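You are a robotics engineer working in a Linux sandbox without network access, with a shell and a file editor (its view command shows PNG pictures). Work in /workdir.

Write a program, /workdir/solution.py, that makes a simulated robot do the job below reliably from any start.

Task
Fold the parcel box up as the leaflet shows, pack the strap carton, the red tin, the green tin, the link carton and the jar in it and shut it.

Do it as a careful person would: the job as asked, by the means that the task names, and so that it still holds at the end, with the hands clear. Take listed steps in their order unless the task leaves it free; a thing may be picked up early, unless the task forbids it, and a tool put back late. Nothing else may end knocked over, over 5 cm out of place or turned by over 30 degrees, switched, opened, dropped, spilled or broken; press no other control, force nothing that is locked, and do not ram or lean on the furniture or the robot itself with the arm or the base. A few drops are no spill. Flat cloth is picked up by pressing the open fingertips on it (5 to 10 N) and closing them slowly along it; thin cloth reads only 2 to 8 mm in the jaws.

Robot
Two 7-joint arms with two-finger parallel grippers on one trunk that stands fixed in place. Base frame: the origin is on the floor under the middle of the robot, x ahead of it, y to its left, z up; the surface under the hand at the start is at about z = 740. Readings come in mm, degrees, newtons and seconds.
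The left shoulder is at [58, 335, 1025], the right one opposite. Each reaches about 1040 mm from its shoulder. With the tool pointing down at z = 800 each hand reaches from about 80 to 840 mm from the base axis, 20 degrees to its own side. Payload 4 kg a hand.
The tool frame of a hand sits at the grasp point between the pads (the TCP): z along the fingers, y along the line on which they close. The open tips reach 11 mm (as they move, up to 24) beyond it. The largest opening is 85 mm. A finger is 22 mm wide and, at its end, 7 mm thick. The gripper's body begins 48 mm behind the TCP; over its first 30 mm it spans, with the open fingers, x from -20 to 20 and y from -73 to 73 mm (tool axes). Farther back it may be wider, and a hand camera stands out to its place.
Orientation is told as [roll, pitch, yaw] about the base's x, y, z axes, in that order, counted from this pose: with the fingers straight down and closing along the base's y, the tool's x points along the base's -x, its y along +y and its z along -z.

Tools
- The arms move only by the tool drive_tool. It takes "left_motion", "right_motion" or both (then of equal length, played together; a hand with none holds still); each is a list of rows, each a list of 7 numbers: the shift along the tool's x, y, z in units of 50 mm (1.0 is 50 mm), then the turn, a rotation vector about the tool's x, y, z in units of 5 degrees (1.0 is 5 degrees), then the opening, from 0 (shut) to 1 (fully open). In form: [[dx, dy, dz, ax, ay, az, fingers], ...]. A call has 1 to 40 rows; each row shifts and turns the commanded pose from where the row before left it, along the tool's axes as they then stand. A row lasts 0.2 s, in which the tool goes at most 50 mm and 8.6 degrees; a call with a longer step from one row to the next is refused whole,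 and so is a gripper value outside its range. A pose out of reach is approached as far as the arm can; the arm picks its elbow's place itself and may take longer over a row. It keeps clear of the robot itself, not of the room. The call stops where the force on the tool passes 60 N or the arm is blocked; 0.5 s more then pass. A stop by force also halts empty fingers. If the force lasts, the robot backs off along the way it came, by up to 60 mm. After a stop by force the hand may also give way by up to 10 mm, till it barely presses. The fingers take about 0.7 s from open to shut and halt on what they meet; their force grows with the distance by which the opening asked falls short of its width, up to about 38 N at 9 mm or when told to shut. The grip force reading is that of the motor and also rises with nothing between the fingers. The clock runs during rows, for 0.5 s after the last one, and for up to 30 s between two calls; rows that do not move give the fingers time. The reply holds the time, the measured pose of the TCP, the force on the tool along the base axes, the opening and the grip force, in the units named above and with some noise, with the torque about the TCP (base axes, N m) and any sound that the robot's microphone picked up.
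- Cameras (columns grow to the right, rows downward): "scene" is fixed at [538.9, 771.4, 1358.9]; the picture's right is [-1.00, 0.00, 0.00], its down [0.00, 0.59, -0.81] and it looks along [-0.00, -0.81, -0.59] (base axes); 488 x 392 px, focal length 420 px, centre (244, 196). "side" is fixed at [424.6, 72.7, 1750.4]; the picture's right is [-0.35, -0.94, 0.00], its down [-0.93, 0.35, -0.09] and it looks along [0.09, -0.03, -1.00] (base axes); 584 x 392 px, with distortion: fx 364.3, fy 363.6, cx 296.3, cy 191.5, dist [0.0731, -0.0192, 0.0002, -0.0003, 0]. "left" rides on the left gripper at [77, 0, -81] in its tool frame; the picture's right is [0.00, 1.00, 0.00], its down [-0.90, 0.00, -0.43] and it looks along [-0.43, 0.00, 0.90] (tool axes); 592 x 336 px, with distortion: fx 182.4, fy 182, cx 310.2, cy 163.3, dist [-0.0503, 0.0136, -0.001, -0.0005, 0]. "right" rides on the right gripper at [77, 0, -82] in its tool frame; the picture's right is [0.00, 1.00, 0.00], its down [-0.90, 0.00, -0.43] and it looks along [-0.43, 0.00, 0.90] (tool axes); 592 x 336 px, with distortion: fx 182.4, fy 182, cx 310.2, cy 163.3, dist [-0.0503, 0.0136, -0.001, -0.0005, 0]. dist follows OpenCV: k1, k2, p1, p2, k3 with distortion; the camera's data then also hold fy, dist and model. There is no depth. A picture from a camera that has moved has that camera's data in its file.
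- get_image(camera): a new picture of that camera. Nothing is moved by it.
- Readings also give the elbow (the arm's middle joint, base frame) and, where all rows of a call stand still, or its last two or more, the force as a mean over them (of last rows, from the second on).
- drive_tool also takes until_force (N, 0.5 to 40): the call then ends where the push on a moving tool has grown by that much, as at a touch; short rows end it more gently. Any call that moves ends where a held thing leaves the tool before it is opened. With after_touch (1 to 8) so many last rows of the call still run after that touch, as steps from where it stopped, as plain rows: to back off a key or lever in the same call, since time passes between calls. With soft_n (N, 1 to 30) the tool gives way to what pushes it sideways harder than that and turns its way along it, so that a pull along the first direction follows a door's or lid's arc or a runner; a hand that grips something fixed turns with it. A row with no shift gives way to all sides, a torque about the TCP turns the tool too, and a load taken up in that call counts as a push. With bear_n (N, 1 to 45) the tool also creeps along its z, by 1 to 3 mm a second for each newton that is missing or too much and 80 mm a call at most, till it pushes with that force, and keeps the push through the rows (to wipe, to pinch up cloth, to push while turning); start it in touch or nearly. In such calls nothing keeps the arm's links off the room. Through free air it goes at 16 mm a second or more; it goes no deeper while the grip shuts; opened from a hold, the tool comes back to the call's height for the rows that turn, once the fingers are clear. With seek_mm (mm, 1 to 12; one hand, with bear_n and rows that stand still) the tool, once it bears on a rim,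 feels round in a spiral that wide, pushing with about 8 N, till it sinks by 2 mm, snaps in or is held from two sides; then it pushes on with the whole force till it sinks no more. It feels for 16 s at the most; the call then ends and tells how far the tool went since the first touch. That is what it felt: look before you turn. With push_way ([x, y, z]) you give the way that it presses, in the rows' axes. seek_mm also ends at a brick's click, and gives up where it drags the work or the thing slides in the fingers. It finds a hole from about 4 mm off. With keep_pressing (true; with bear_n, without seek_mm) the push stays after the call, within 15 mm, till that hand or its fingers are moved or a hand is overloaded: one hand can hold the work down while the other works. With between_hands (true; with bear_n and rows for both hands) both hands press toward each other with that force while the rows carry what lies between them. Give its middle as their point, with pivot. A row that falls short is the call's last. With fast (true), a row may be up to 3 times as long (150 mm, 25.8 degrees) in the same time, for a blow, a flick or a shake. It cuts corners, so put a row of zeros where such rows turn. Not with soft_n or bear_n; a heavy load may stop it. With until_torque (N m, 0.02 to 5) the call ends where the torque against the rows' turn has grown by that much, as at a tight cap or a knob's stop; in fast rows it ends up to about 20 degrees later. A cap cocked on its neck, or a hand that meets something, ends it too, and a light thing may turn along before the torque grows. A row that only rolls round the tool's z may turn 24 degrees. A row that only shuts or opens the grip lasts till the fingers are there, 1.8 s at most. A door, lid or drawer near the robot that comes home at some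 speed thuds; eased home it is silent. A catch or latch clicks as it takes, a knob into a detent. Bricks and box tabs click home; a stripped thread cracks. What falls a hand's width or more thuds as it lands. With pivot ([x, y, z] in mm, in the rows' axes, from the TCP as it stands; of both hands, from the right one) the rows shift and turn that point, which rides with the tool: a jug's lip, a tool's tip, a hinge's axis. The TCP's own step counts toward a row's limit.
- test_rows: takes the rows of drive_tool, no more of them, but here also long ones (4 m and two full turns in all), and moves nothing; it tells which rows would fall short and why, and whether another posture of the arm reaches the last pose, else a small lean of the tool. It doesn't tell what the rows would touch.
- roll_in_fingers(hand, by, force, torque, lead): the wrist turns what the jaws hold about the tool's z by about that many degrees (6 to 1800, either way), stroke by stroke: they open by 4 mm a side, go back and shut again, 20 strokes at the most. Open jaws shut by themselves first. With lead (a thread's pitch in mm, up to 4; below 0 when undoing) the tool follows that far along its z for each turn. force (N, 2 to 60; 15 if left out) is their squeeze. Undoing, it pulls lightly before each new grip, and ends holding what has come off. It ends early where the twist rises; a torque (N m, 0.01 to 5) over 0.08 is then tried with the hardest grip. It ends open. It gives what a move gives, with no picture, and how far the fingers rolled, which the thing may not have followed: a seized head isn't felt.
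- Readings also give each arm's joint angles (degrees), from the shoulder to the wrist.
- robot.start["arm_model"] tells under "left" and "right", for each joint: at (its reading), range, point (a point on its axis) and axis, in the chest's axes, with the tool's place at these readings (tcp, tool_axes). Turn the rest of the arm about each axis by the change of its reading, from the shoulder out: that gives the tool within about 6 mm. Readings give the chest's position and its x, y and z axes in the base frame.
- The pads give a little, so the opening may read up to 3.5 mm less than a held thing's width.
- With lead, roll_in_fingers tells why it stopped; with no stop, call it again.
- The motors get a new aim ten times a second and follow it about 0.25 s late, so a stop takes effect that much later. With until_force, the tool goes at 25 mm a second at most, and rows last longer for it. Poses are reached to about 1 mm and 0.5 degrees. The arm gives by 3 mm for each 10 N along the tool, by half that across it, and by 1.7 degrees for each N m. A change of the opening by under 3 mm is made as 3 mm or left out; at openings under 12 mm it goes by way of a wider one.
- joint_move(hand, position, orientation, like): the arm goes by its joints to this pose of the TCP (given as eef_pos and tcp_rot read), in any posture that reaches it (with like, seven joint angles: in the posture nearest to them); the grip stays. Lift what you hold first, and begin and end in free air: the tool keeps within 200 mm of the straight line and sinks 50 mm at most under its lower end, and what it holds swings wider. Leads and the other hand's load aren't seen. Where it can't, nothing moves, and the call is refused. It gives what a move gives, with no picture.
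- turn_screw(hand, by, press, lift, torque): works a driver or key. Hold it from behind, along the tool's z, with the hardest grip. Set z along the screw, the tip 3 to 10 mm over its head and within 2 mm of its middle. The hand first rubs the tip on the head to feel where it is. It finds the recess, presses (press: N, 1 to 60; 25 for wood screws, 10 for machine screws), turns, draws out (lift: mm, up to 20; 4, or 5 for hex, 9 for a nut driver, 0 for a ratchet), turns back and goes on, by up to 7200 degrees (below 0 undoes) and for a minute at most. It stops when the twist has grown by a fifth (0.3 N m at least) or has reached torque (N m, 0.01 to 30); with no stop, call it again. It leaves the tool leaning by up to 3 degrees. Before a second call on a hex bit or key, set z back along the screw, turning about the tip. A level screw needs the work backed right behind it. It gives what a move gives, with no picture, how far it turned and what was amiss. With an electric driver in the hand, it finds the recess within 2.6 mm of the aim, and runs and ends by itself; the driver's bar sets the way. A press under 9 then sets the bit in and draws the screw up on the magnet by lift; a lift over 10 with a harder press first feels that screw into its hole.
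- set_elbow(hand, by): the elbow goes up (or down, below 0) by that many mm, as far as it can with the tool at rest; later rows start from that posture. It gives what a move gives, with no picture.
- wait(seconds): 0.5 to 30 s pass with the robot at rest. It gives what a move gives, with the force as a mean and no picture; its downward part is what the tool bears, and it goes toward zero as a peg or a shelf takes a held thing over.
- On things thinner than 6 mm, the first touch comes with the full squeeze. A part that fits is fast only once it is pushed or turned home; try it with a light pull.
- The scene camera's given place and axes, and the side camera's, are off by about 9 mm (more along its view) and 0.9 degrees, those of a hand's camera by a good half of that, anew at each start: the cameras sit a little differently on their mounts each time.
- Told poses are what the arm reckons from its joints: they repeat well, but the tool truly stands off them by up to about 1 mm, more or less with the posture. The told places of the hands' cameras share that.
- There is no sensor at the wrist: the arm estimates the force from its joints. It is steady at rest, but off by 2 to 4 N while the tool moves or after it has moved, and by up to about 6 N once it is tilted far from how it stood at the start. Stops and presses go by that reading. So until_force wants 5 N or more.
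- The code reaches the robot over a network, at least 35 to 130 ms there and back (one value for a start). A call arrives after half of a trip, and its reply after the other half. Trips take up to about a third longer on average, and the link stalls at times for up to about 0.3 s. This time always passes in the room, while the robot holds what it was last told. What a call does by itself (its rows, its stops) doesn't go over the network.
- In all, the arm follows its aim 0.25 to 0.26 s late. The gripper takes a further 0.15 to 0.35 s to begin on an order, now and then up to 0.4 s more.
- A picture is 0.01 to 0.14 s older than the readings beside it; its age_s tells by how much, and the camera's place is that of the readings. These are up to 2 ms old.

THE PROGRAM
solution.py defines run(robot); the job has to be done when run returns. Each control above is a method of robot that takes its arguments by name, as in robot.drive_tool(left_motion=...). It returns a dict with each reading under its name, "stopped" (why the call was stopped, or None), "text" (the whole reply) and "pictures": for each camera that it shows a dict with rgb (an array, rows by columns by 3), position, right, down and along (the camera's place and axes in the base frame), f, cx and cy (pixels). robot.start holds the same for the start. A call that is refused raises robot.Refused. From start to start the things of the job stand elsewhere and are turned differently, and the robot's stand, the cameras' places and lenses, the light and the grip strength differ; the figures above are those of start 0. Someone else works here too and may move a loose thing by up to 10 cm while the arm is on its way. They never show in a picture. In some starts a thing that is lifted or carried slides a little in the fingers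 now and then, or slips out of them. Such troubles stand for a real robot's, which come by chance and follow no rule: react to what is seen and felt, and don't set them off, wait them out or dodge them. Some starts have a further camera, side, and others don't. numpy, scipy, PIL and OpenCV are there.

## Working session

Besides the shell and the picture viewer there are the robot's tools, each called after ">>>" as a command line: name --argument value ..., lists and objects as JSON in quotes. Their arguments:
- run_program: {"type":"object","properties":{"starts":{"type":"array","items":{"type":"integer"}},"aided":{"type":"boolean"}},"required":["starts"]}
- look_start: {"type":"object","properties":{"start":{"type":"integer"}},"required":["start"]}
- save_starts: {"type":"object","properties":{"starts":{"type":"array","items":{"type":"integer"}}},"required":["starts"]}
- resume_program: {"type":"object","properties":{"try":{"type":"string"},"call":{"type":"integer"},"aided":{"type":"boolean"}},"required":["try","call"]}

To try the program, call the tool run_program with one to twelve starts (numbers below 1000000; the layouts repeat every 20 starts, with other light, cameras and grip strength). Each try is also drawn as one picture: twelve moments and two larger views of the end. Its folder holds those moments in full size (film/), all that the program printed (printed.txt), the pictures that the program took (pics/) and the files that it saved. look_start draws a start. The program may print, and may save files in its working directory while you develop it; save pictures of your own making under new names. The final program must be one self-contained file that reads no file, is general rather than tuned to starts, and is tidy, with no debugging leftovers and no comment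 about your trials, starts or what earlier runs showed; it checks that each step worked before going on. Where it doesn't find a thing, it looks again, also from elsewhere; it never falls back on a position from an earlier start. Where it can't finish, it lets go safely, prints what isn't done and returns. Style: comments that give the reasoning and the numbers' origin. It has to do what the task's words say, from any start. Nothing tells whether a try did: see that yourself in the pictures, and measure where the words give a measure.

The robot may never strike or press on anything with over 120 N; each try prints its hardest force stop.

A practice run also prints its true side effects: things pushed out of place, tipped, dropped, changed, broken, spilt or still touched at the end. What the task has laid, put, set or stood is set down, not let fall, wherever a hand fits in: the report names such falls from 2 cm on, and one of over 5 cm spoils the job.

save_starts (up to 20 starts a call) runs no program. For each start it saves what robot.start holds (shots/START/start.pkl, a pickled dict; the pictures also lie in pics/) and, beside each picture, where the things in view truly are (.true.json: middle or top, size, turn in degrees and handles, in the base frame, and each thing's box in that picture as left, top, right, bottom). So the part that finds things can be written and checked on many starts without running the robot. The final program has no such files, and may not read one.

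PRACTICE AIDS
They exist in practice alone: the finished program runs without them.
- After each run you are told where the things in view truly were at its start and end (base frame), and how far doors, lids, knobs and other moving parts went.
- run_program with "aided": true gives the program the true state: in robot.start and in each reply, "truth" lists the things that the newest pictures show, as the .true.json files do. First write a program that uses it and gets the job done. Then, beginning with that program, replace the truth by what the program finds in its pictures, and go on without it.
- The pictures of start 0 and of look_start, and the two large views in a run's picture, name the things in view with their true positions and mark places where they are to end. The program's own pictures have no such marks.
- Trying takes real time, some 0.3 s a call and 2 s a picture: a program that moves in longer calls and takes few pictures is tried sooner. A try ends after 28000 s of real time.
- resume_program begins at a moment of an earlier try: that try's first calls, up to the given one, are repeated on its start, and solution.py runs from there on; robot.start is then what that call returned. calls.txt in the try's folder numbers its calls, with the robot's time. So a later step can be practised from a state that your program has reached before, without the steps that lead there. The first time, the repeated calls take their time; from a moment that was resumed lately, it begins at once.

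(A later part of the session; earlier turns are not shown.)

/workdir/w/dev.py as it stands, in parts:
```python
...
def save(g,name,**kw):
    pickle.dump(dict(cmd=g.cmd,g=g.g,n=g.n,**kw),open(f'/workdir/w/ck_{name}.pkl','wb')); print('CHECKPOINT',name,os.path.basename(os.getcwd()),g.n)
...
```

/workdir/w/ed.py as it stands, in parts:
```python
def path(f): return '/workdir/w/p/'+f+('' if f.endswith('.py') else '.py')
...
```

```bash
cd /workdir/w; cp -r p p_140; python3 - <<'E'
from PIL import Image
import numpy as np
ims=[Image.open(f'/workdir/runs/140_start88/pics/000_{c}.png').convert('RGB') for c in ('scene','side','left','right')]
for c,i in zip(('scene','side','left','right'),ims):
    a=np.asarray(i); print(c,a.shape,a.mean((0,1)),a.max(),np.percentile(a,[5,50,95]))
M=Image.new('RGB',(1190,740))
M.paste(ims[0],(0,0));M.paste(ims[1],(595,0));M.paste(ims[2],(0,400));M.paste(ims[3],(595,400));M.save('a.png')
E
cat p/c_rig.py p/c_things.py p/d_job.py
```

```text
scene (392, 488, 3) [10.58372365  9.37752488  8.63311308] 33 [ 0.  9. 21.]
side (392, 584, 3) [137.66895268 132.82680144 126.46467448] 247 [ 61. 131. 216.]
left (336, 592, 3) [121.72835726 120.00715392 121.11082288] 255 [ 20. 126. 231.]
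right (336, 592, 3) [129.13117861 125.69680562 123.70460304] 254 [ 24. 136. 203.]


# ---------------------------------------------------------------------------------------------
# The arms.
# ---------------------------------------------------------------------------------------------
DOWN = np.diag([-1.0, 1.0, -1.0])        # the tool's axes at roll, pitch and yaw 0
STROKE = 85.3                            # the jaws' largest opening
CAMERA_OUT, CAMERA_UP = 77.0, 105.0      # the hand camera, from the shut fingertips
WRIST = 309.5                            # from the TCP back to the wrist, by the arm model
NEAREST, FARTHEST = 262.0, 712.0         # shoulder to wrist; the elbow's ends are at 243 and 735


def tip_length(gap):
    """How far the fingertips lie beyond the TCP: they swing on links, from 24 mm shut to 11 open."""
    return 24.1 - 0.535 * (65.9 - np.sqrt(66.6 ** 2 - (9.6 + gap / 2) ** 2))


class Pose:
    """A hand by the middle of its fingertips, the heading of its camera, its lean and its gap.

    lean is a horizontal vector: the way in which the tool's top leans, and by how many degrees.
    """

    def __init__(self, tip, camera, lean=(0, 0, 0), gap=0.0):
        self.tip, self.camera, self.gap = np.array(tip, float), float(camera), float(gap)
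        self.lean = np.array([lean[0], lean[1], 0.0])
        self.axes = turned(np.cross(Z, self.lean), 1.0) @ turned(Z, camera + 180) @ DOWN
        self.tcp = self.tip - self.axes[:, 2] * tip_length(self.gap)

    @classmethod
    def of(cls, tcp, axes, gap):
        up = -axes[:, 2]
        lean = level(heading(up)) * np.degrees(np.arccos(np.clip(up[2], -1, 1)))
        camera = heading(turned(np.cross(Z, lean), -1.0) @ axes[:, 0])
        return cls(tcp - up * tip_length(gap), camera, lean, gap)

    def but(self, shift=(0, 0, 0), z=None, **changes):
        tip = self.tip + shift
        if z is not None:
            tip[2] = z
        return Pose(**{"tip": tip, "camera": self.camera, "lean": self.lean, "gap": self.gap, **changes})

    def opened(self, gap):
        """The same place of the hand, with another gap."""
        return Pose.of(self.tcp, self.axes, gap)

    @property
    def wrist(self):
        return self.tcp - self.axes[:, 2] * WRIST


class Rig:
    """Turns way points into rows. It keeps the commanded poses, since rows count from those."""

    def __init__(self, robot):
        self.robot, self.last, self.clicks = robot, robot.start, 0
        chest, axes = np.array(self.last["chest position"]), np.array(self.last["chest axes"])
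        self.shoulder = {h: chest + np.array(self.last["arm_model"][h]["point"][1]) @ axes for h in HANDS}
        self.aim = {h: self.pose(h, min(self.gap(h), STROKE)) for h in HANDS}

    def gap(self, hand):
        return max(float(self.last[hand + "_finger_gap"]), 0.0)

    def pose(self, hand, gap=None):
        """The measured pose, with the tips where they are at the given gap (else the one asked)."""
        axes = Rotation.from_euler("xyz", self.last[hand + "_tcp_rot"], degrees=True).as_matrix() @ DOWN
        return Pose.of(np.array(self.last[hand + "_eef_pos"], float), axes, self.aim[hand].gap if gap is None else gap)

    def lag(self, hand):
        """How far the hand stands off its commanded pose: a finer sense of touch than the force."""
        return self.pose(hand).tip - self.aim[hand].tip

    def force(self, hand):
        return np.array(self.last.get(hand + "_mean force", self.last[hand + "_ft_force"]), float)

    def span(self, hand, pose):
        return float(np.linalg.norm(pose.wrist - self.shoulder[hand]))

    def in_reach(self, hand, pose):
        """The pose, moved level toward the shoulder or away from it if the elbow's range asks for that."""
        outward = level(heading(pose.wrist - self.shoulder[hand]))
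        for _ in range(150):
            span = self.span(hand, pose)
            if NEAREST <= span <= FARTHEST:
                break
            pose = pose.but(np.sign(NEAREST - span) * 3 * outward)
        return pose

    def drift(self, hand):
        """How far the elbow is beside the line from shoulder to wrist, and the first joint turned off it.

        Left alone, both grow with the hand's turns, till the elbow meets a wall or the joint its end.
        """
        arm = heading(self.aim[hand].wrist - self.shoulder[hand])
        aside = (np.array(self.last[hand + "_elbow"]) - self.shoulder[hand]) @ level(arm + 90)
        return abs(aside), abs(self.last[hand + "_joint angles"][0] + SIGN[hand] * arm)

    def set_posture(self, hand):
        """Undoes the drift by a move of the joints. The tool may swing out, so it needs room."""
        pose, (aside, twist) = self.aim[hand], self.drift(hand)
        arm = heading(pose.wrist - self.shoulder[hand])
        if aside > 60 or twist > 45:
            self.last = self.robot.joint_move(
                hand=hand, position=pose.tcp.tolist(),
                orientation=Rotation.from_matrix(pose.axes @ DOWN).as_euler("xyz", degrees=True).tolist(),
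                like=[-SIGN[hand] * arm, 15, 0, 105, 0, 60, -SIGN[hand] * wrap(pose.camera - arm)])
            self.aim[hand] = self.pose(hand)

    def wait(self, seconds):
        self.last = self.robot.wait(seconds=seconds)

    def move(self, hand, *way, step=40.0, still=0, laden=False, **options):
        """Takes a hand through way points, in rows of at most step mm and 8 degrees.

        A stop or a pose out of reach raises Hitch, except for a stop that the options ask for.
        """
        rows, ends, now = [], [], self.aim[hand]
        for goal in way:
            turn = Rotation.from_matrix(now.axes.T @ goal.axes).as_rotvec(degrees=True)
            count = int(max(np.linalg.norm(goal.tcp - now.tcp) / step, np.linalg.norm(turn) / 8)) + 1
            for k in range(count):
                shift = (goal.tcp - now.tcp) @ now.axes @ turned(turn, k / count) / count
                rows.append([*map(float, shift / 50), *map(float, turn / count / 5),
                             float(np.clip(goal.gap / STROKE, 0, 1))])
            ends.append(len(rows))
            now = goal
        rows += [[0.0] * 6 + rows[-1][6:]] * still
        other = OTHER[hand]
        for first in range(0, len(rows), 40):
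            part, holding, push = rows[first:first + 40], self.aim[other], np.linalg.norm(self.force(other))
            self.last = self.robot.drive_tool(**{hand + "_motion": part}, **options)
            text = self.last["text"]
            self.clicks += text.count("click")
            stop = self.last["stopped"] or ("out of reach" in text and "a pose is out of reach")
            if not stop:
                continue
            # The robot then counts on from where the hand is. Where it does so for the other too,
            # that one no longer presses.
            row = min(int(found[1]), len(part)) if (found := re.search(r"stopped in row (\d+)", text)) else len(part)
            self.aim[hand] = self.pose(hand, part[row - 1][6] * STROKE)
            if other + " hand" in stop or push > max(12, 2 * np.linalg.norm(self.last[other + "_ft_force"])):
                self.aim[other] = self.pose(other)
            if "until_force" in options and "as much as was asked" in stop:
                return
            if laden or "left the tool" not in stop:
                raise Hitch(stop)
            # Card that had touched both fingers was taken for a load; both hands just go on.
            if self.aim[other] is not holding:
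                self.move(other, holding, step=4, still=1)
            rest = [goal for goal, end in zip(way, ends) if end >= first + row] or way[-1:]
            return self.move(hand, *rest, step=step, still=still, **options)
        self.aim[hand] = now

    def fly(self, hand, goal, height, **options):
        """Takes a hand up to a height, over, and down to a goal.

        The wrist's roll ends where the camera would face the arm's own elbow, so the hand turns
        the way round that doesn't pass there.
        """
        if self.drift(hand)[0] > 80:
            self.last = self.robot.set_elbow(hand=hand, by=300)      # at its highest it is over that line
        start = self.aim[hand]
        roll = -SIGN[hand] * self.last[hand + "_joint angles"][6]
        arm = [heading(pose.wrist - self.shoulder[hand]) - 8 * SIGN[hand] for pose in (start, goal)]
        first = arm[0] + roll + wrap(start.camera - arm[0] - roll)
        last = arm[1] + wrap(goal.camera - arm[1])
        a, b = (pose.but(z=max(pose.tip[2], height)) for pose in (start, goal))
        count = int(max(abs(last - first) / 60, np.linalg.norm(b.tip - a.tip) / 120)) + 1
        way = [Pose(a.tip + (b.tip - a.tip) * t, first + (last - first) * t, a.lean + (b.lean - a.lean) * t,
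                    b.gap if t else a.gap) for t in np.linspace(0, 1, count + 1)]
        self.move(hand, *[self.in_reach(hand, pose) for pose in way], goal, **options)


# ---------------------------------------------------------------------------------------------
# The things to pack.
# ---------------------------------------------------------------------------------------------
# Ranges of warmth and tint. In the box, grey takes on much of the card's warmth.
GREY, RED = ((0.2, 0.87), (-0.22, 0.22)), ((0.6, 9), (-9, -0.25))
GREEN, YELLOW = ((-9, 0.9), (0.22, 9)), ((0.9, 9), (0.25, 9))


class Thing:
    """One of the things: a block, or a can if it is as long as wide.

    hue is the range of warmth and of tint of its body. zones paint its top, from the rim inward:
    between which distances from the outline it has which warmth, tint and light. limit lies midway
    between its own misfit in poor light and that of what looks most like it. place is where it goes
    in the box, and turn its long side's heading.
    """

    def __init__(self, name, size, hue, zones, limit, place, turn):
        self.name, self.hue, self.zones, self.limit, self.place, self.turn = name, hue, zones, limit, place, turn
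        self.length, self.width, self.height = size
        self.round = self.length == self.width
        # Points about its middle, some 6 mm apart. For a can each layer's square is drawn in to a disc.
        cube = np.array(list(product(*[np.linspace(-0.5, 0.5, 2 * (side // 12) + 2) for side in size])))
        cube = cube[np.abs(cube).max(1) == 0.5]
        if self.round:
            cube[:, :2] *= (np.abs(cube[:, :2]).max(1) / np.linalg.norm(cube[:, :2], axis=1))[:, None]
        self.skin = cube * size

    def inset(self, points, yaw):
        """How far points, counted from its middle, lie inside its outline."""
        x, y, _ = np.abs(np.moveaxis(points @ turned(Z, yaw), -1, 0))
        return self.width / 2 - np.hypot(x, y) if self.round else np.minimum(self.length / 2 - x, self.width / 2 - y)

    def solid(self, middle, axes):
        return middle + self.skin @ axes.T

    def upright(self, foot, yaw):
        """Its middle and axes when it stands."""
        return foot + Z * self.height / 2, turned(Z, yaw)

    def extent(self, axes, way):
        return np.ptp(self.skin @ axes.T @ way)

    def askew(self, axes):
        """By how many degrees it is off lying flat. A block is low enough on its side too."""
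        return float(np.degrees(np.arccos(min(np.abs(axes[2, 2 if self.round else 1:]).max(), 1))))

    def shading(self, light, stamp, rim, middle):
        """The misfit of the contrast between its middle and its rim, which holds in shade too."""
        return 2 * (cv2.filter2D(light, -1, middle - rim) - self.zones[1][2][2] + self.zones[0][2][2]) ** 2

    def spot(self, view, centre, half, alone=True):
        """The likeliest place for it in a square around a foot point: (misfit, foot, yaw).

        A misfit under 1 is a match. If it stands alone, bare table must show around it.
        """
        grid, stamp = Grid(centre + Z * self.height, half + 70, 2.0), Grid((0, 0, 0), 70, 2.0).points()
        points = grid.points()
        colours = np.nan_to_num(np.stack(view.colours(points), -1), nan=-9)
        # Strong colours vary more with blur, and light with the hand's shadow and with glare.
        errors = [np.minimum(np.sum(((colours - (warmth, tint, light)) / (
            0.14 + 0.35 * abs(warmth), 0.1 + 0.5 * abs(tint), 1.3)) ** 2, -1), 3).astype(np.float32)
            for _, _, (warmth, tint, light) in self.zones]
        bare = view.kinds(points)[1].astype(np.float32)
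        # Nearly level rays show walls, not tops.
        slant = np.linalg.norm((points - view.eye)[..., :2], axis=-1) / (view.eye[2] - grid.z)
        best = (np.inf, centre, 0.0)
        for yaw in [0] if self.round else range(0, 180, 6):
            inset = self.inset(stamp, yaw)
            rim, middle, around = (zone / zone.sum() for low, high, *_ in (*self.zones, (-14, -5))
                                   for zone in [((inset >= low) & (inset <= high)).astype(np.float32)])
            misfit = (0.5 * cv2.filter2D(errors[0], -1, rim) + 0.5 * cv2.filter2D(errors[1], -1, middle)
                      + self.shading(colours[..., 2], stamp, rim, middle) + np.maximum(slant - 0.8, 0) ** 2
                      + alone * 2 * (1 - cv2.filter2D(bare, -1, around)) ** 2)[35:-35, 35:-35] / self.limit
            row, column = np.unravel_index(np.argmin(misfit), misfit.shape)
            if misfit[row, column] < best[0]:
                best = (float(misfit[row, column]), grid.place(row + 35, column + 35) - Z * self.height, float(yaw))
        return best

    def measure(self, view, foot, yaw):
        """Its foot point and yaw more exactly, by its whole outline in the colour of its rim."""
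        rim = np.array(self.zones[0][2][:2]) * 0.8
        for reach, turns in ((12, np.arange(-20, 21, 4)), (3, np.arange(-4, 4.1, 0.5))):
            area, stamp = Grid(foot, 80 + reach, 0.5), Grid(foot, 80, 0.5)
            share = np.stack(view.colours(area.points())[:2], -1) @ rim / (rim @ rim)
            evidence = np.nan_to_num(np.clip(2 * share - 1, -1, 1)).astype(np.float32)
            turns = [0] if self.round else turns
            scores = []
            for turn in turns:
                inside = view.shadow([self.solid(*self.upright(foot, yaw + turn))], stamp)
                scores.append(cv2.matchTemplate(evidence, inside.astype(np.float32), cv2.TM_CCORR))
            # Blur makes the peak flat, so its middle is taken.
            scores = np.array(scores)
            weight = np.maximum(scores - scores.max() + 60, 0)
            turn, row, column = np.indices(scores.shape).reshape(3, -1) @ weight.ravel() / weight.sum()
            foot = foot + np.array([0.5 * row - reach, 0.5 * column - reach, 0])
            yaw += np.interp(turn, range(len(turns)), turns)
        return foot, yaw
< truncated lines 276-307 >
...creens = [solid for solid, (R, t) in zip(box.solids(), box.panels())
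                       if ((eye - t) @ R[:, 2]) * ((start - t) @ R[:, 2]) < 0]
            evidence = self.evidence(view, grid, box, others)
            seen.append(np.where(view.shadow(screens, grid) & (evidence < 0), 0, evidence))
        seen = np.array(seen)

        def outlines(middle, axes):
            return np.array([grid.draw([cast(self.solid(middle, axes), eye, grid.z)]) for eye in eyes])

        def rated(middle, axes):
            middle = middle + Z * max(0, table + self.extent(axes, Z) / 2 - middle[2])
            return np.sum(seen * outlines(middle, axes)), middle, axes
        # A random search: many attitudes first, then ever smaller steps from the best few.
        dice = np.random.default_rng(0)
        guesses = [rated(start, axes) for axes in Rotation.random(300, random_state=0).as_matrix()]
        for keep, size, count in ((12, 6, 70), (3, 2.5, 150), (1, 1.2, 300)):
            guesses = sorted(guesses, key=lambda guess: -guess[0])[:keep]
            # From above, the opposite tilt looks nearly the same.
            guesses += [rated(middle, turned(Z, 180) @ axes) for _, middle, axes in guesses]
            for k in np.repeat(range(2 * keep), count):
                step = dice.normal(0, size, 6) * (dice.random(6) < 0.5)
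                guess = rated(guesses[k][1] + step[:3], turned(step[3:], 100 / self.length) @ guesses[k][2])
                guesses[k] = max(guesses[k], guess, key=lambda guess: guess[0])
        lying = max(guesses, key=lambda guess: guess[0])[1:]
        inside = outlines(*lying)
        around = np.array([cv2.dilate(layer, np.ones((9, 9), np.uint8)) for layer in inside]) - inside
        right, wrong = np.sum(inside * (seen > 0)), np.sum(inside * (seen < -0.5)) + np.sum(around * (seen > 0))
        return lying if right > 0.15 * inside.sum() and wrong < 0.35 * right else None


class Jar(Thing):
    """It is hardly more coloured than a stain on the table, but has a white ring all round its dark label."""

    def shading(self, light, stamp, rim, middle):
        inset, angle = self.inset(stamp, 0), np.degrees(np.arctan2(stamp[..., 1], stamp[..., 0]))
        contrasts = []
        for toward in range(0, 360, 60):
            ring, label = ((np.abs(wrap(angle - toward)) <= 30) & (inset >= low) & (inset <= high)
                           for low, high in ((-0.5, 2.7), (3.5, 7.5)))
            contrasts.append(cv2.filter2D(light, -1, (ring / ring.sum() - label / label.sum()).astype(np.float32)))
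        return 1.2 * np.exp(-10 * np.maximum(np.min(contrasts, 0), -0.1))

    def evidence(self, view, grid, box, others):
        """The label has the table's colour, and so shows only against the box. Dark grey isn't the jar's."""
        evidence = super().evidence(view, grid, box, others)
        warmth, tint, light = view.colours(grid.points())
        label = (warmth - 2 * tint < 0.23) & (tint < 0.09) & (light < 0.1)   # the green tin's dial has about 0.34
        label = cv2.morphologyEx(label & view.shadow(box.solids(), grid), cv2.MORPH_OPEN, np.ones((4, 4), np.uint8))
        return np.where(label, 1, evidence * ((light > -0.4) | (warmth > GREY[0][1]))).astype(np.float32)


# Sizes and colours are measured in close pictures. The places leave 5 mm beside each thing for
# opening the fingers, which are 14 mm thick, and keep clear of where the wings and the flap go in.
THINGS = (
    Thing("strap carton", (100, 28, 19), GREY, [(1, 8, (0.44, 0, -0.65)), (11, 14, (0.76, 0.07, -0.25))],
          0.9, (-40, -23), 0),
    Thing("red tin", (51, 51, 24), RED, [(1, 4, (1.7, -0.62, -0.8)), (14, 26, (0.46, 0.03, 0.3))],
          1.4, (-50, 25), 90),
    Thing("green tin", (51, 51, 24), GREEN, [(1, 4, (-0.17, 0.66, -0.5)), (13, 26, (0.32, -0.02, -0.3))],
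          1.3, (50, 25), 90),
    Thing("link carton", (42, 28, 19), YELLOW, [(1, 4, (1.65, 0.44, 0.05)), (5, 14, (1.9, 0.52, 0))],
          0.9, (52, -26), 90),
    Jar("jar", (33, 33, 28), GREY, [(0, 3, (0.3, 0.01, 0.15)), (5, 17, (0.18, 0.04, -0.3))],
        0.9, (0, 33), 0),
)


# ---------------------------------------------------------------------------------------------
# Finding the box.
# ---------------------------------------------------------------------------------------------
TABLE = 740.0                            # as the task tells it; a touch checks it
LOW = 40.0                               # fingertips under this height may meet one of the things
TRIES = 6
SIDES = (-1, 1)


def across(y):
    """A wall shows against the table only from across the box, so there is an outlook on each side."""
    return [(-70, y, 0), (70, y, 0)]


class Frame:
    """The box's axes as one hand sees them: x is mirrored, if need be, to point to that hand's side."""

    def __init__(self, box, side):
        self.box, self.side = box, side
        self.hand = "left" if side * sind(box.yaw) > 0 else "right"
        self.other = OTHER[self.hand]
        self.ahead = 90 if sind(box.yaw) < 0 else 270      # the heading that leads away from the robot

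    @classmethod
    def of(cls, box, hand):
        return cls(box, 1 if SIGN[hand] * sind(box.yaw) > 0 else -1)

    def way(self, angle):
        """The heading in the base frame of a heading in this one."""
        return self.box.yaw + (angle if self.side > 0 else 180 - angle)

    def point(self, x, y, z=0.0):
        return self.box.world((self.side * x, y, z))

    def local(self, point):
        return self.box.local(point) * [self.side, 1, 1]

    def pose(self, x, y, z, camera, *leans, gap=0.0):
        """leans: pairs of degrees and the heading toward which the tool's top leans."""
        lean = sum((tilt * level(self.way(toward)) for tilt, toward in leans), np.zeros(3))
        return Pose(self.point(x, y, z), self.way(camera), lean, gap)


class Room:
    """The table's near edge, and how far each place on the table is from anything but the box."""

    def __init__(self, views, box):
        self.grid = Grid((560, 0, box.origin[2]), 560, 4.0)
        points = self.grid.points()
        bare, own = np.zeros((2, self.grid.size, self.grid.size), bool)
        for view in views:
            card, table = view.kinds(points)
            bare |= table
            own |= cv2.dilate(view.shadow(box.solids(), self.grid) & card, np.ones((3, 3), np.uint8)) > 0
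        own |= self.grid.draw(box.solids()) > 0
        # The near edge: the line that meets the first bare cells of most columns, and has none before it.
        solid = cv2.morphologyEx(bare.astype(np.uint8), cv2.MORPH_OPEN, np.ones((5, 5), np.uint8))
        columns = np.flatnonzero(solid.any(0))
        x, y = points[solid.argmax(0)[columns], columns, :2].T
        lines = np.array([(slope, ahead) for slope in np.linspace(-0.2, 0.2, 41) for ahead in range(100, 500, 2)])
        beyond = x - lines[:, :1] * y - lines[:, 1:]
        self.edge = np.poly1d(lines[np.argmax(np.sum(np.maximum(1 - np.abs(beyond) / 8, 0) - (beyond < -8), 1))])
        taken = ~bare & ~own & (self.inside(points) > 8)
        # Specks under 12 mm are noise. What is over 75 mm across may be tall: a leaflet, or a wall.
        self.to_any, self.to_tall = (self.grid.cell * cv2.distanceTransform(1 - cv2.morphologyEx(
            taken.astype(np.uint8), cv2.MORPH_OPEN, np.ones((cells, cells), np.uint8)), cv2.DIST_L2, 5)
            for cells in (3, 19))

    def inside(self, points):
        """How far points lie beyond the near edge."""
        return points[..., 0] - self.edge(points[..., 1])

    def clearance(self, points, tall=False):
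        return self.grid.read(self.to_tall if tall else self.to_any, np.atleast_2d(points))


class Eyes:
    """Moves the hands through free air, takes pictures with them and keeps track of the box."""

    def __init__(self, rig):
        self.rig, self.table = rig, TABLE
        self.mounts = {h: np.zeros(6) for h in HANDS}
        self.box = self.room = None
        self.doubts = {}                             # creases under work, with the range they may be in
        self.locked = {}                             # creases that the tabs hold, with their angle
        self.outlooks = across(20)                   # from where those creases show: x, y and camera heading
        self.ceiling = 110.0                         # fingertips at this height clear the whole box

    def nearer_hand(self, y=0.0):
        """The hand on whose side of the robot a point of the box's middle line lies."""
        return "left" if self.box.world((0, y, 0))[1] > 0 else "right"

    def travel(self, hand, goal, height=None):
        """Through free air to a pose. The arm's error there is taken out for the moves that follow."""
        above = goal.but(z=max(goal.tip[2], self.table + LOW))
        self.rig.fly(hand, above, self.table + (height or self.ceiling), still=1)
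        if goal.tip[2] < self.table + LOW:
            self.descend(hand, goal)
        error = np.linalg.norm(self.rig.lag(hand))
        if error > 3 and np.linalg.norm(self.rig.force(hand)) > 10:
            raise Hitch("something is in the hand's way")
        if error > 1.2:
            self.rig.aim[hand] = self.rig.pose(hand)
            self.rig.move(hand, goal)

    def descend(self, hand, goal, force=15):
        """Down to where a loose thing may have been put meanwhile, and so by touch."""
        self.rig.move(hand, goal, step=8, still=1, until_force=force)
        if self.rig.last["stopped"]:
            raise Hitch("a finger came down on something")

    def lift(self, hand):
        """Lets go of any card and takes the hand off the work along its fingers, so that it drags nothing."""
        if self.rig.aim[hand].tip[2] < self.table + self.ceiling - 1:
            here = self.rig.pose(hand)
            if self.rig.gap(hand) > here.gap + 1.5:
                here = here.but(gap=min(self.rig.gap(hand) + 22, STROKE))
                self.rig.move(hand, here, still=4)
            self.rig.move(hand, here.but(-15 * here.axes[:, 2]), step=8)

    def withdraw(self, hand):
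        """Parks a hand at its own side, out of the other's way and view."""
        goal = Pose((380, 440 * SIGN[hand], self.table + 220), 0)
        if np.linalg.norm(self.rig.aim[hand].tip - goal.tip) > 20:
            self.lift(hand)
            self.rig.fly(hand, goal, self.table + self.ceiling)
            self.rig.set_posture(hand)

    def picture(self, hand):
        picture = self.rig.robot.get_image(camera=hand)["pictures"][hand]
        return View(picture, self.table, self.mounts[hand], self.room and self.room.edge, self.rig.gap(hand))

    def look(self, hand, spot, camera=0.0, height=320.0):
        """A picture from about above a spot, or from as near to that as the arm gets."""
        # The camera looks 25 degrees toward the fingers, so it stands back a little.
        pose = Pose(np.array([*spot[:2], self.table + height - CAMERA_UP])
                    + level(camera) * (0.22 * height - CAMERA_OUT), camera)
        self.rig.fly(hand, self.rig.in_reach(hand, pose), self.table + self.ceiling, still=3)
        return self.picture(hand)                    # the still rows: a picture may be 0.14 s old

    def survey(self):
        """Finds the flat blank, feels for the table and calibrates both hand cameras."""
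        views = [View(picture, TABLE) for picture in self.rig.last["pictures"].values()]
        for hand in HANDS:
            self.rig.set_posture(hand)
        for attempt in range(TRIES):
            self.box = search(views, Box((520, 0, self.table), 0), np.arange(0, 360, 5), 300)
            near = self.nearer_hand()
            self.withdraw(OTHER[near])
            if not attempt:
                self.feel_table(near)
            views = []
            for hand in (near, OTHER[near]):
                self.mounts[hand][:] = 0
                self.withdraw(OTHER[hand])
                # Views from all round and from two heights tell the mount from the blank's place.
                for camera, height in ((0, 330), (-100, 250), (-170, 330), (80, 280)):
                    views.append(self.look(hand, self.box.world((0, 55, 0)), camera * SIGN[hand], height))
            self.box, share = fit(views, search(views, self.box, np.arange(-6, 7, 2), 40), calibrate=True)
            if share > 0.9:
                self.room = Room(views, self.box)
                return
            views = views[-4:]
        raise Hitch("the blank was not found")

    def map_room(self):
        """Looks to both sides of the box for what stands there now."""
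        views = []
        for hand in HANDS:
            self.withdraw(OTHER[hand])
            views += [self.look(hand, self.box.world((0, 50, 0)) + Y * SIGN[hand] * out, camera * SIGN[hand], 380)
                      for out, camera in ((150, -90), (40, 0))]
        self.room = Room(views, self.box)

    def feel_table(self, hand):
        above = Pose(self.box.world((0, 0, 30)), 0)
        self.travel(hand, above)
        self.rig.move(hand, above.but(-Z * 55), step=5, until_force=12)
        felt = self.rig.pose(hand).tip[2] - CARD
        self.rig.move(hand, above, step=10, still=3)
        self.rig.aim[hand] = self.rig.pose(hand)     # the stop left the commanded pose a little off
        if abs(felt - TABLE) > 2.5:                  # the arm's own error is over 1 mm
            self.table = self.box.origin[2] = felt

    def read(self, views):
        """Fits the box to pictures: where it was, else near there, else wherever it may have been pushed."""
        best = (self.box, 0.0)
        for reach, turns in ((0, ()), (20, range(-6, 7, 3)), (140, range(-40, 41, 5))):
            box = search(views, self.box, turns, reach)
            for _ in range(2):
                for name, (low, high) in self.doubts.items():
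                    box = scan(views, box, name, np.arange(low, high + 1, 3))
                slack = {name: 4.0 if name in self.doubts else 1.5
                         for name, angle in box.angles.items() if angle and name not in self.locked}
                box, share = fit(views, box, slack)
            best = max(best, (box, share), key=lambda found: found[1])
            if best[1] > 0.93:
                break
        return best

    def locate(self):
        """Brings the box's place and angles up to date, looking again from elsewhere if need be."""
        hand = self.nearer_hand()
        self.lift(hand)
        self.withdraw(OTHER[hand])
        views = []
        for turn, higher in ((0, 190), (-60, 230), (50, 260)):
            views += [self.look(hand, Frame.of(self.box, hand).point(x, y), (camera + turn) * SIGN[hand],
                                self.ceiling + higher)
                      for x, y, camera in self.outlooks]
            box, share = self.read(views)
            if share > 0.8:
                break
        if share < 0.55:
            raise Hitch("the box was not found")
        self.box = box
```

View /workdir/w/a.png

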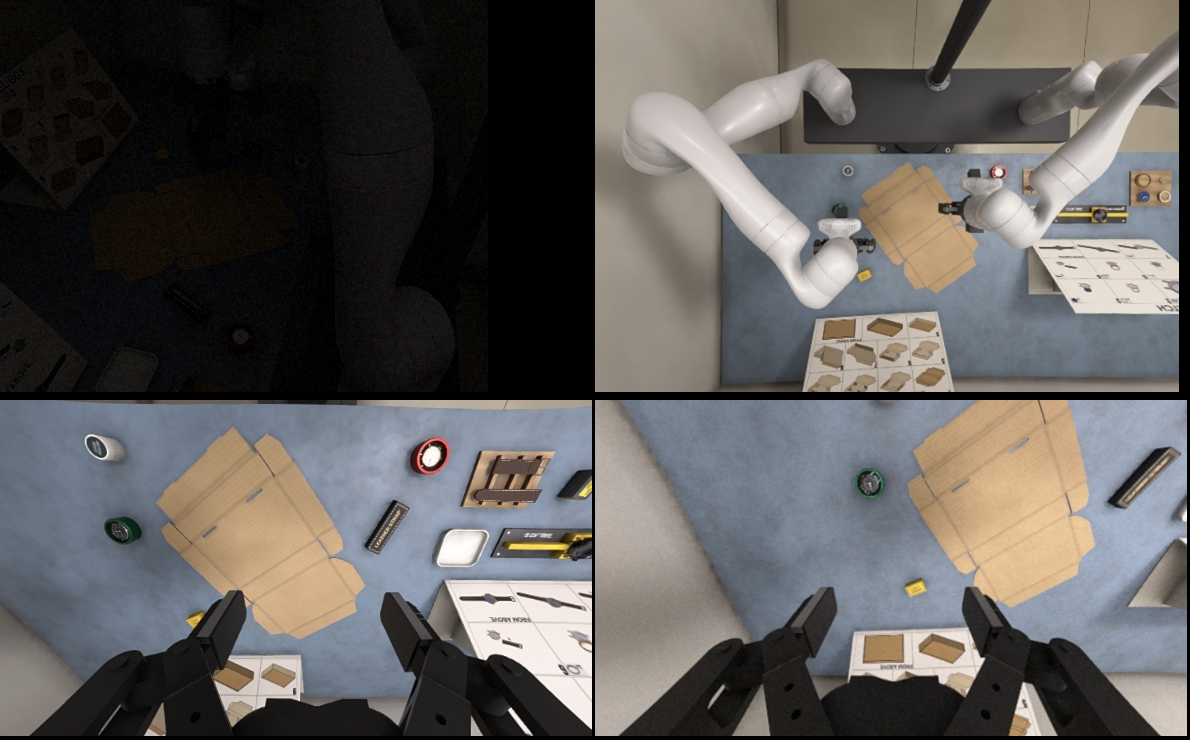

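```bash
cd /workdir; ls shots | tr '\n' ' '; python3 - <<'E'
import glob,numpy as np,os,re
from PIL import Image
import collections
seen={}
for d in sorted(glob.glob('/workdir/runs/*_start*')):
    s=int(d.split('start')[-1])
    if s not in seen and os.path.exists(d+'/pics/000_scene.png'): seen[s]=d
for d in glob.glob('/workdir/shots/*'):
    try: seen.setdefault(int(os.path.basename(d)),d)
    except: pass
for s,d in sorted(seen.items()):
    out=[]
    for c in ('scene','side','left','right'):
        f=glob.glob(d+f'/pics/000_{c}.png')
        if not f: out.append('   -   ');continue
        a=np.asarray(Image.open(f[0]).convert('RGB')); out.append('%3d/%3d'%(np.median(a),np.percentile(a,95)))
    m=[int(o.split('/')[0]) for o in out if '/' in o]
    if min(m)<85 or max(m)>160: print(s,out)
print(len(seen))
E
```

```text
0 1 10 11 12 13 14 15 16 17 18 19 2 3 4 5 6 7 8 9 5 ['136/204', '144/247', '128/226', '164/240']
28 ['117/200', '165/255', '113/200', '137/206']
49 ['148/237', '135/246', '144/251', '164/236']
67 ['161/236', '152/248', '129/219', '144/206']
83 ['144/222', '124/233', '156/254', '183/254']
88 ['  9/ 21', '131/216', '126/231', '136/203']
89 ['147/249', '132/226', '154/254', '172/244']
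98
```

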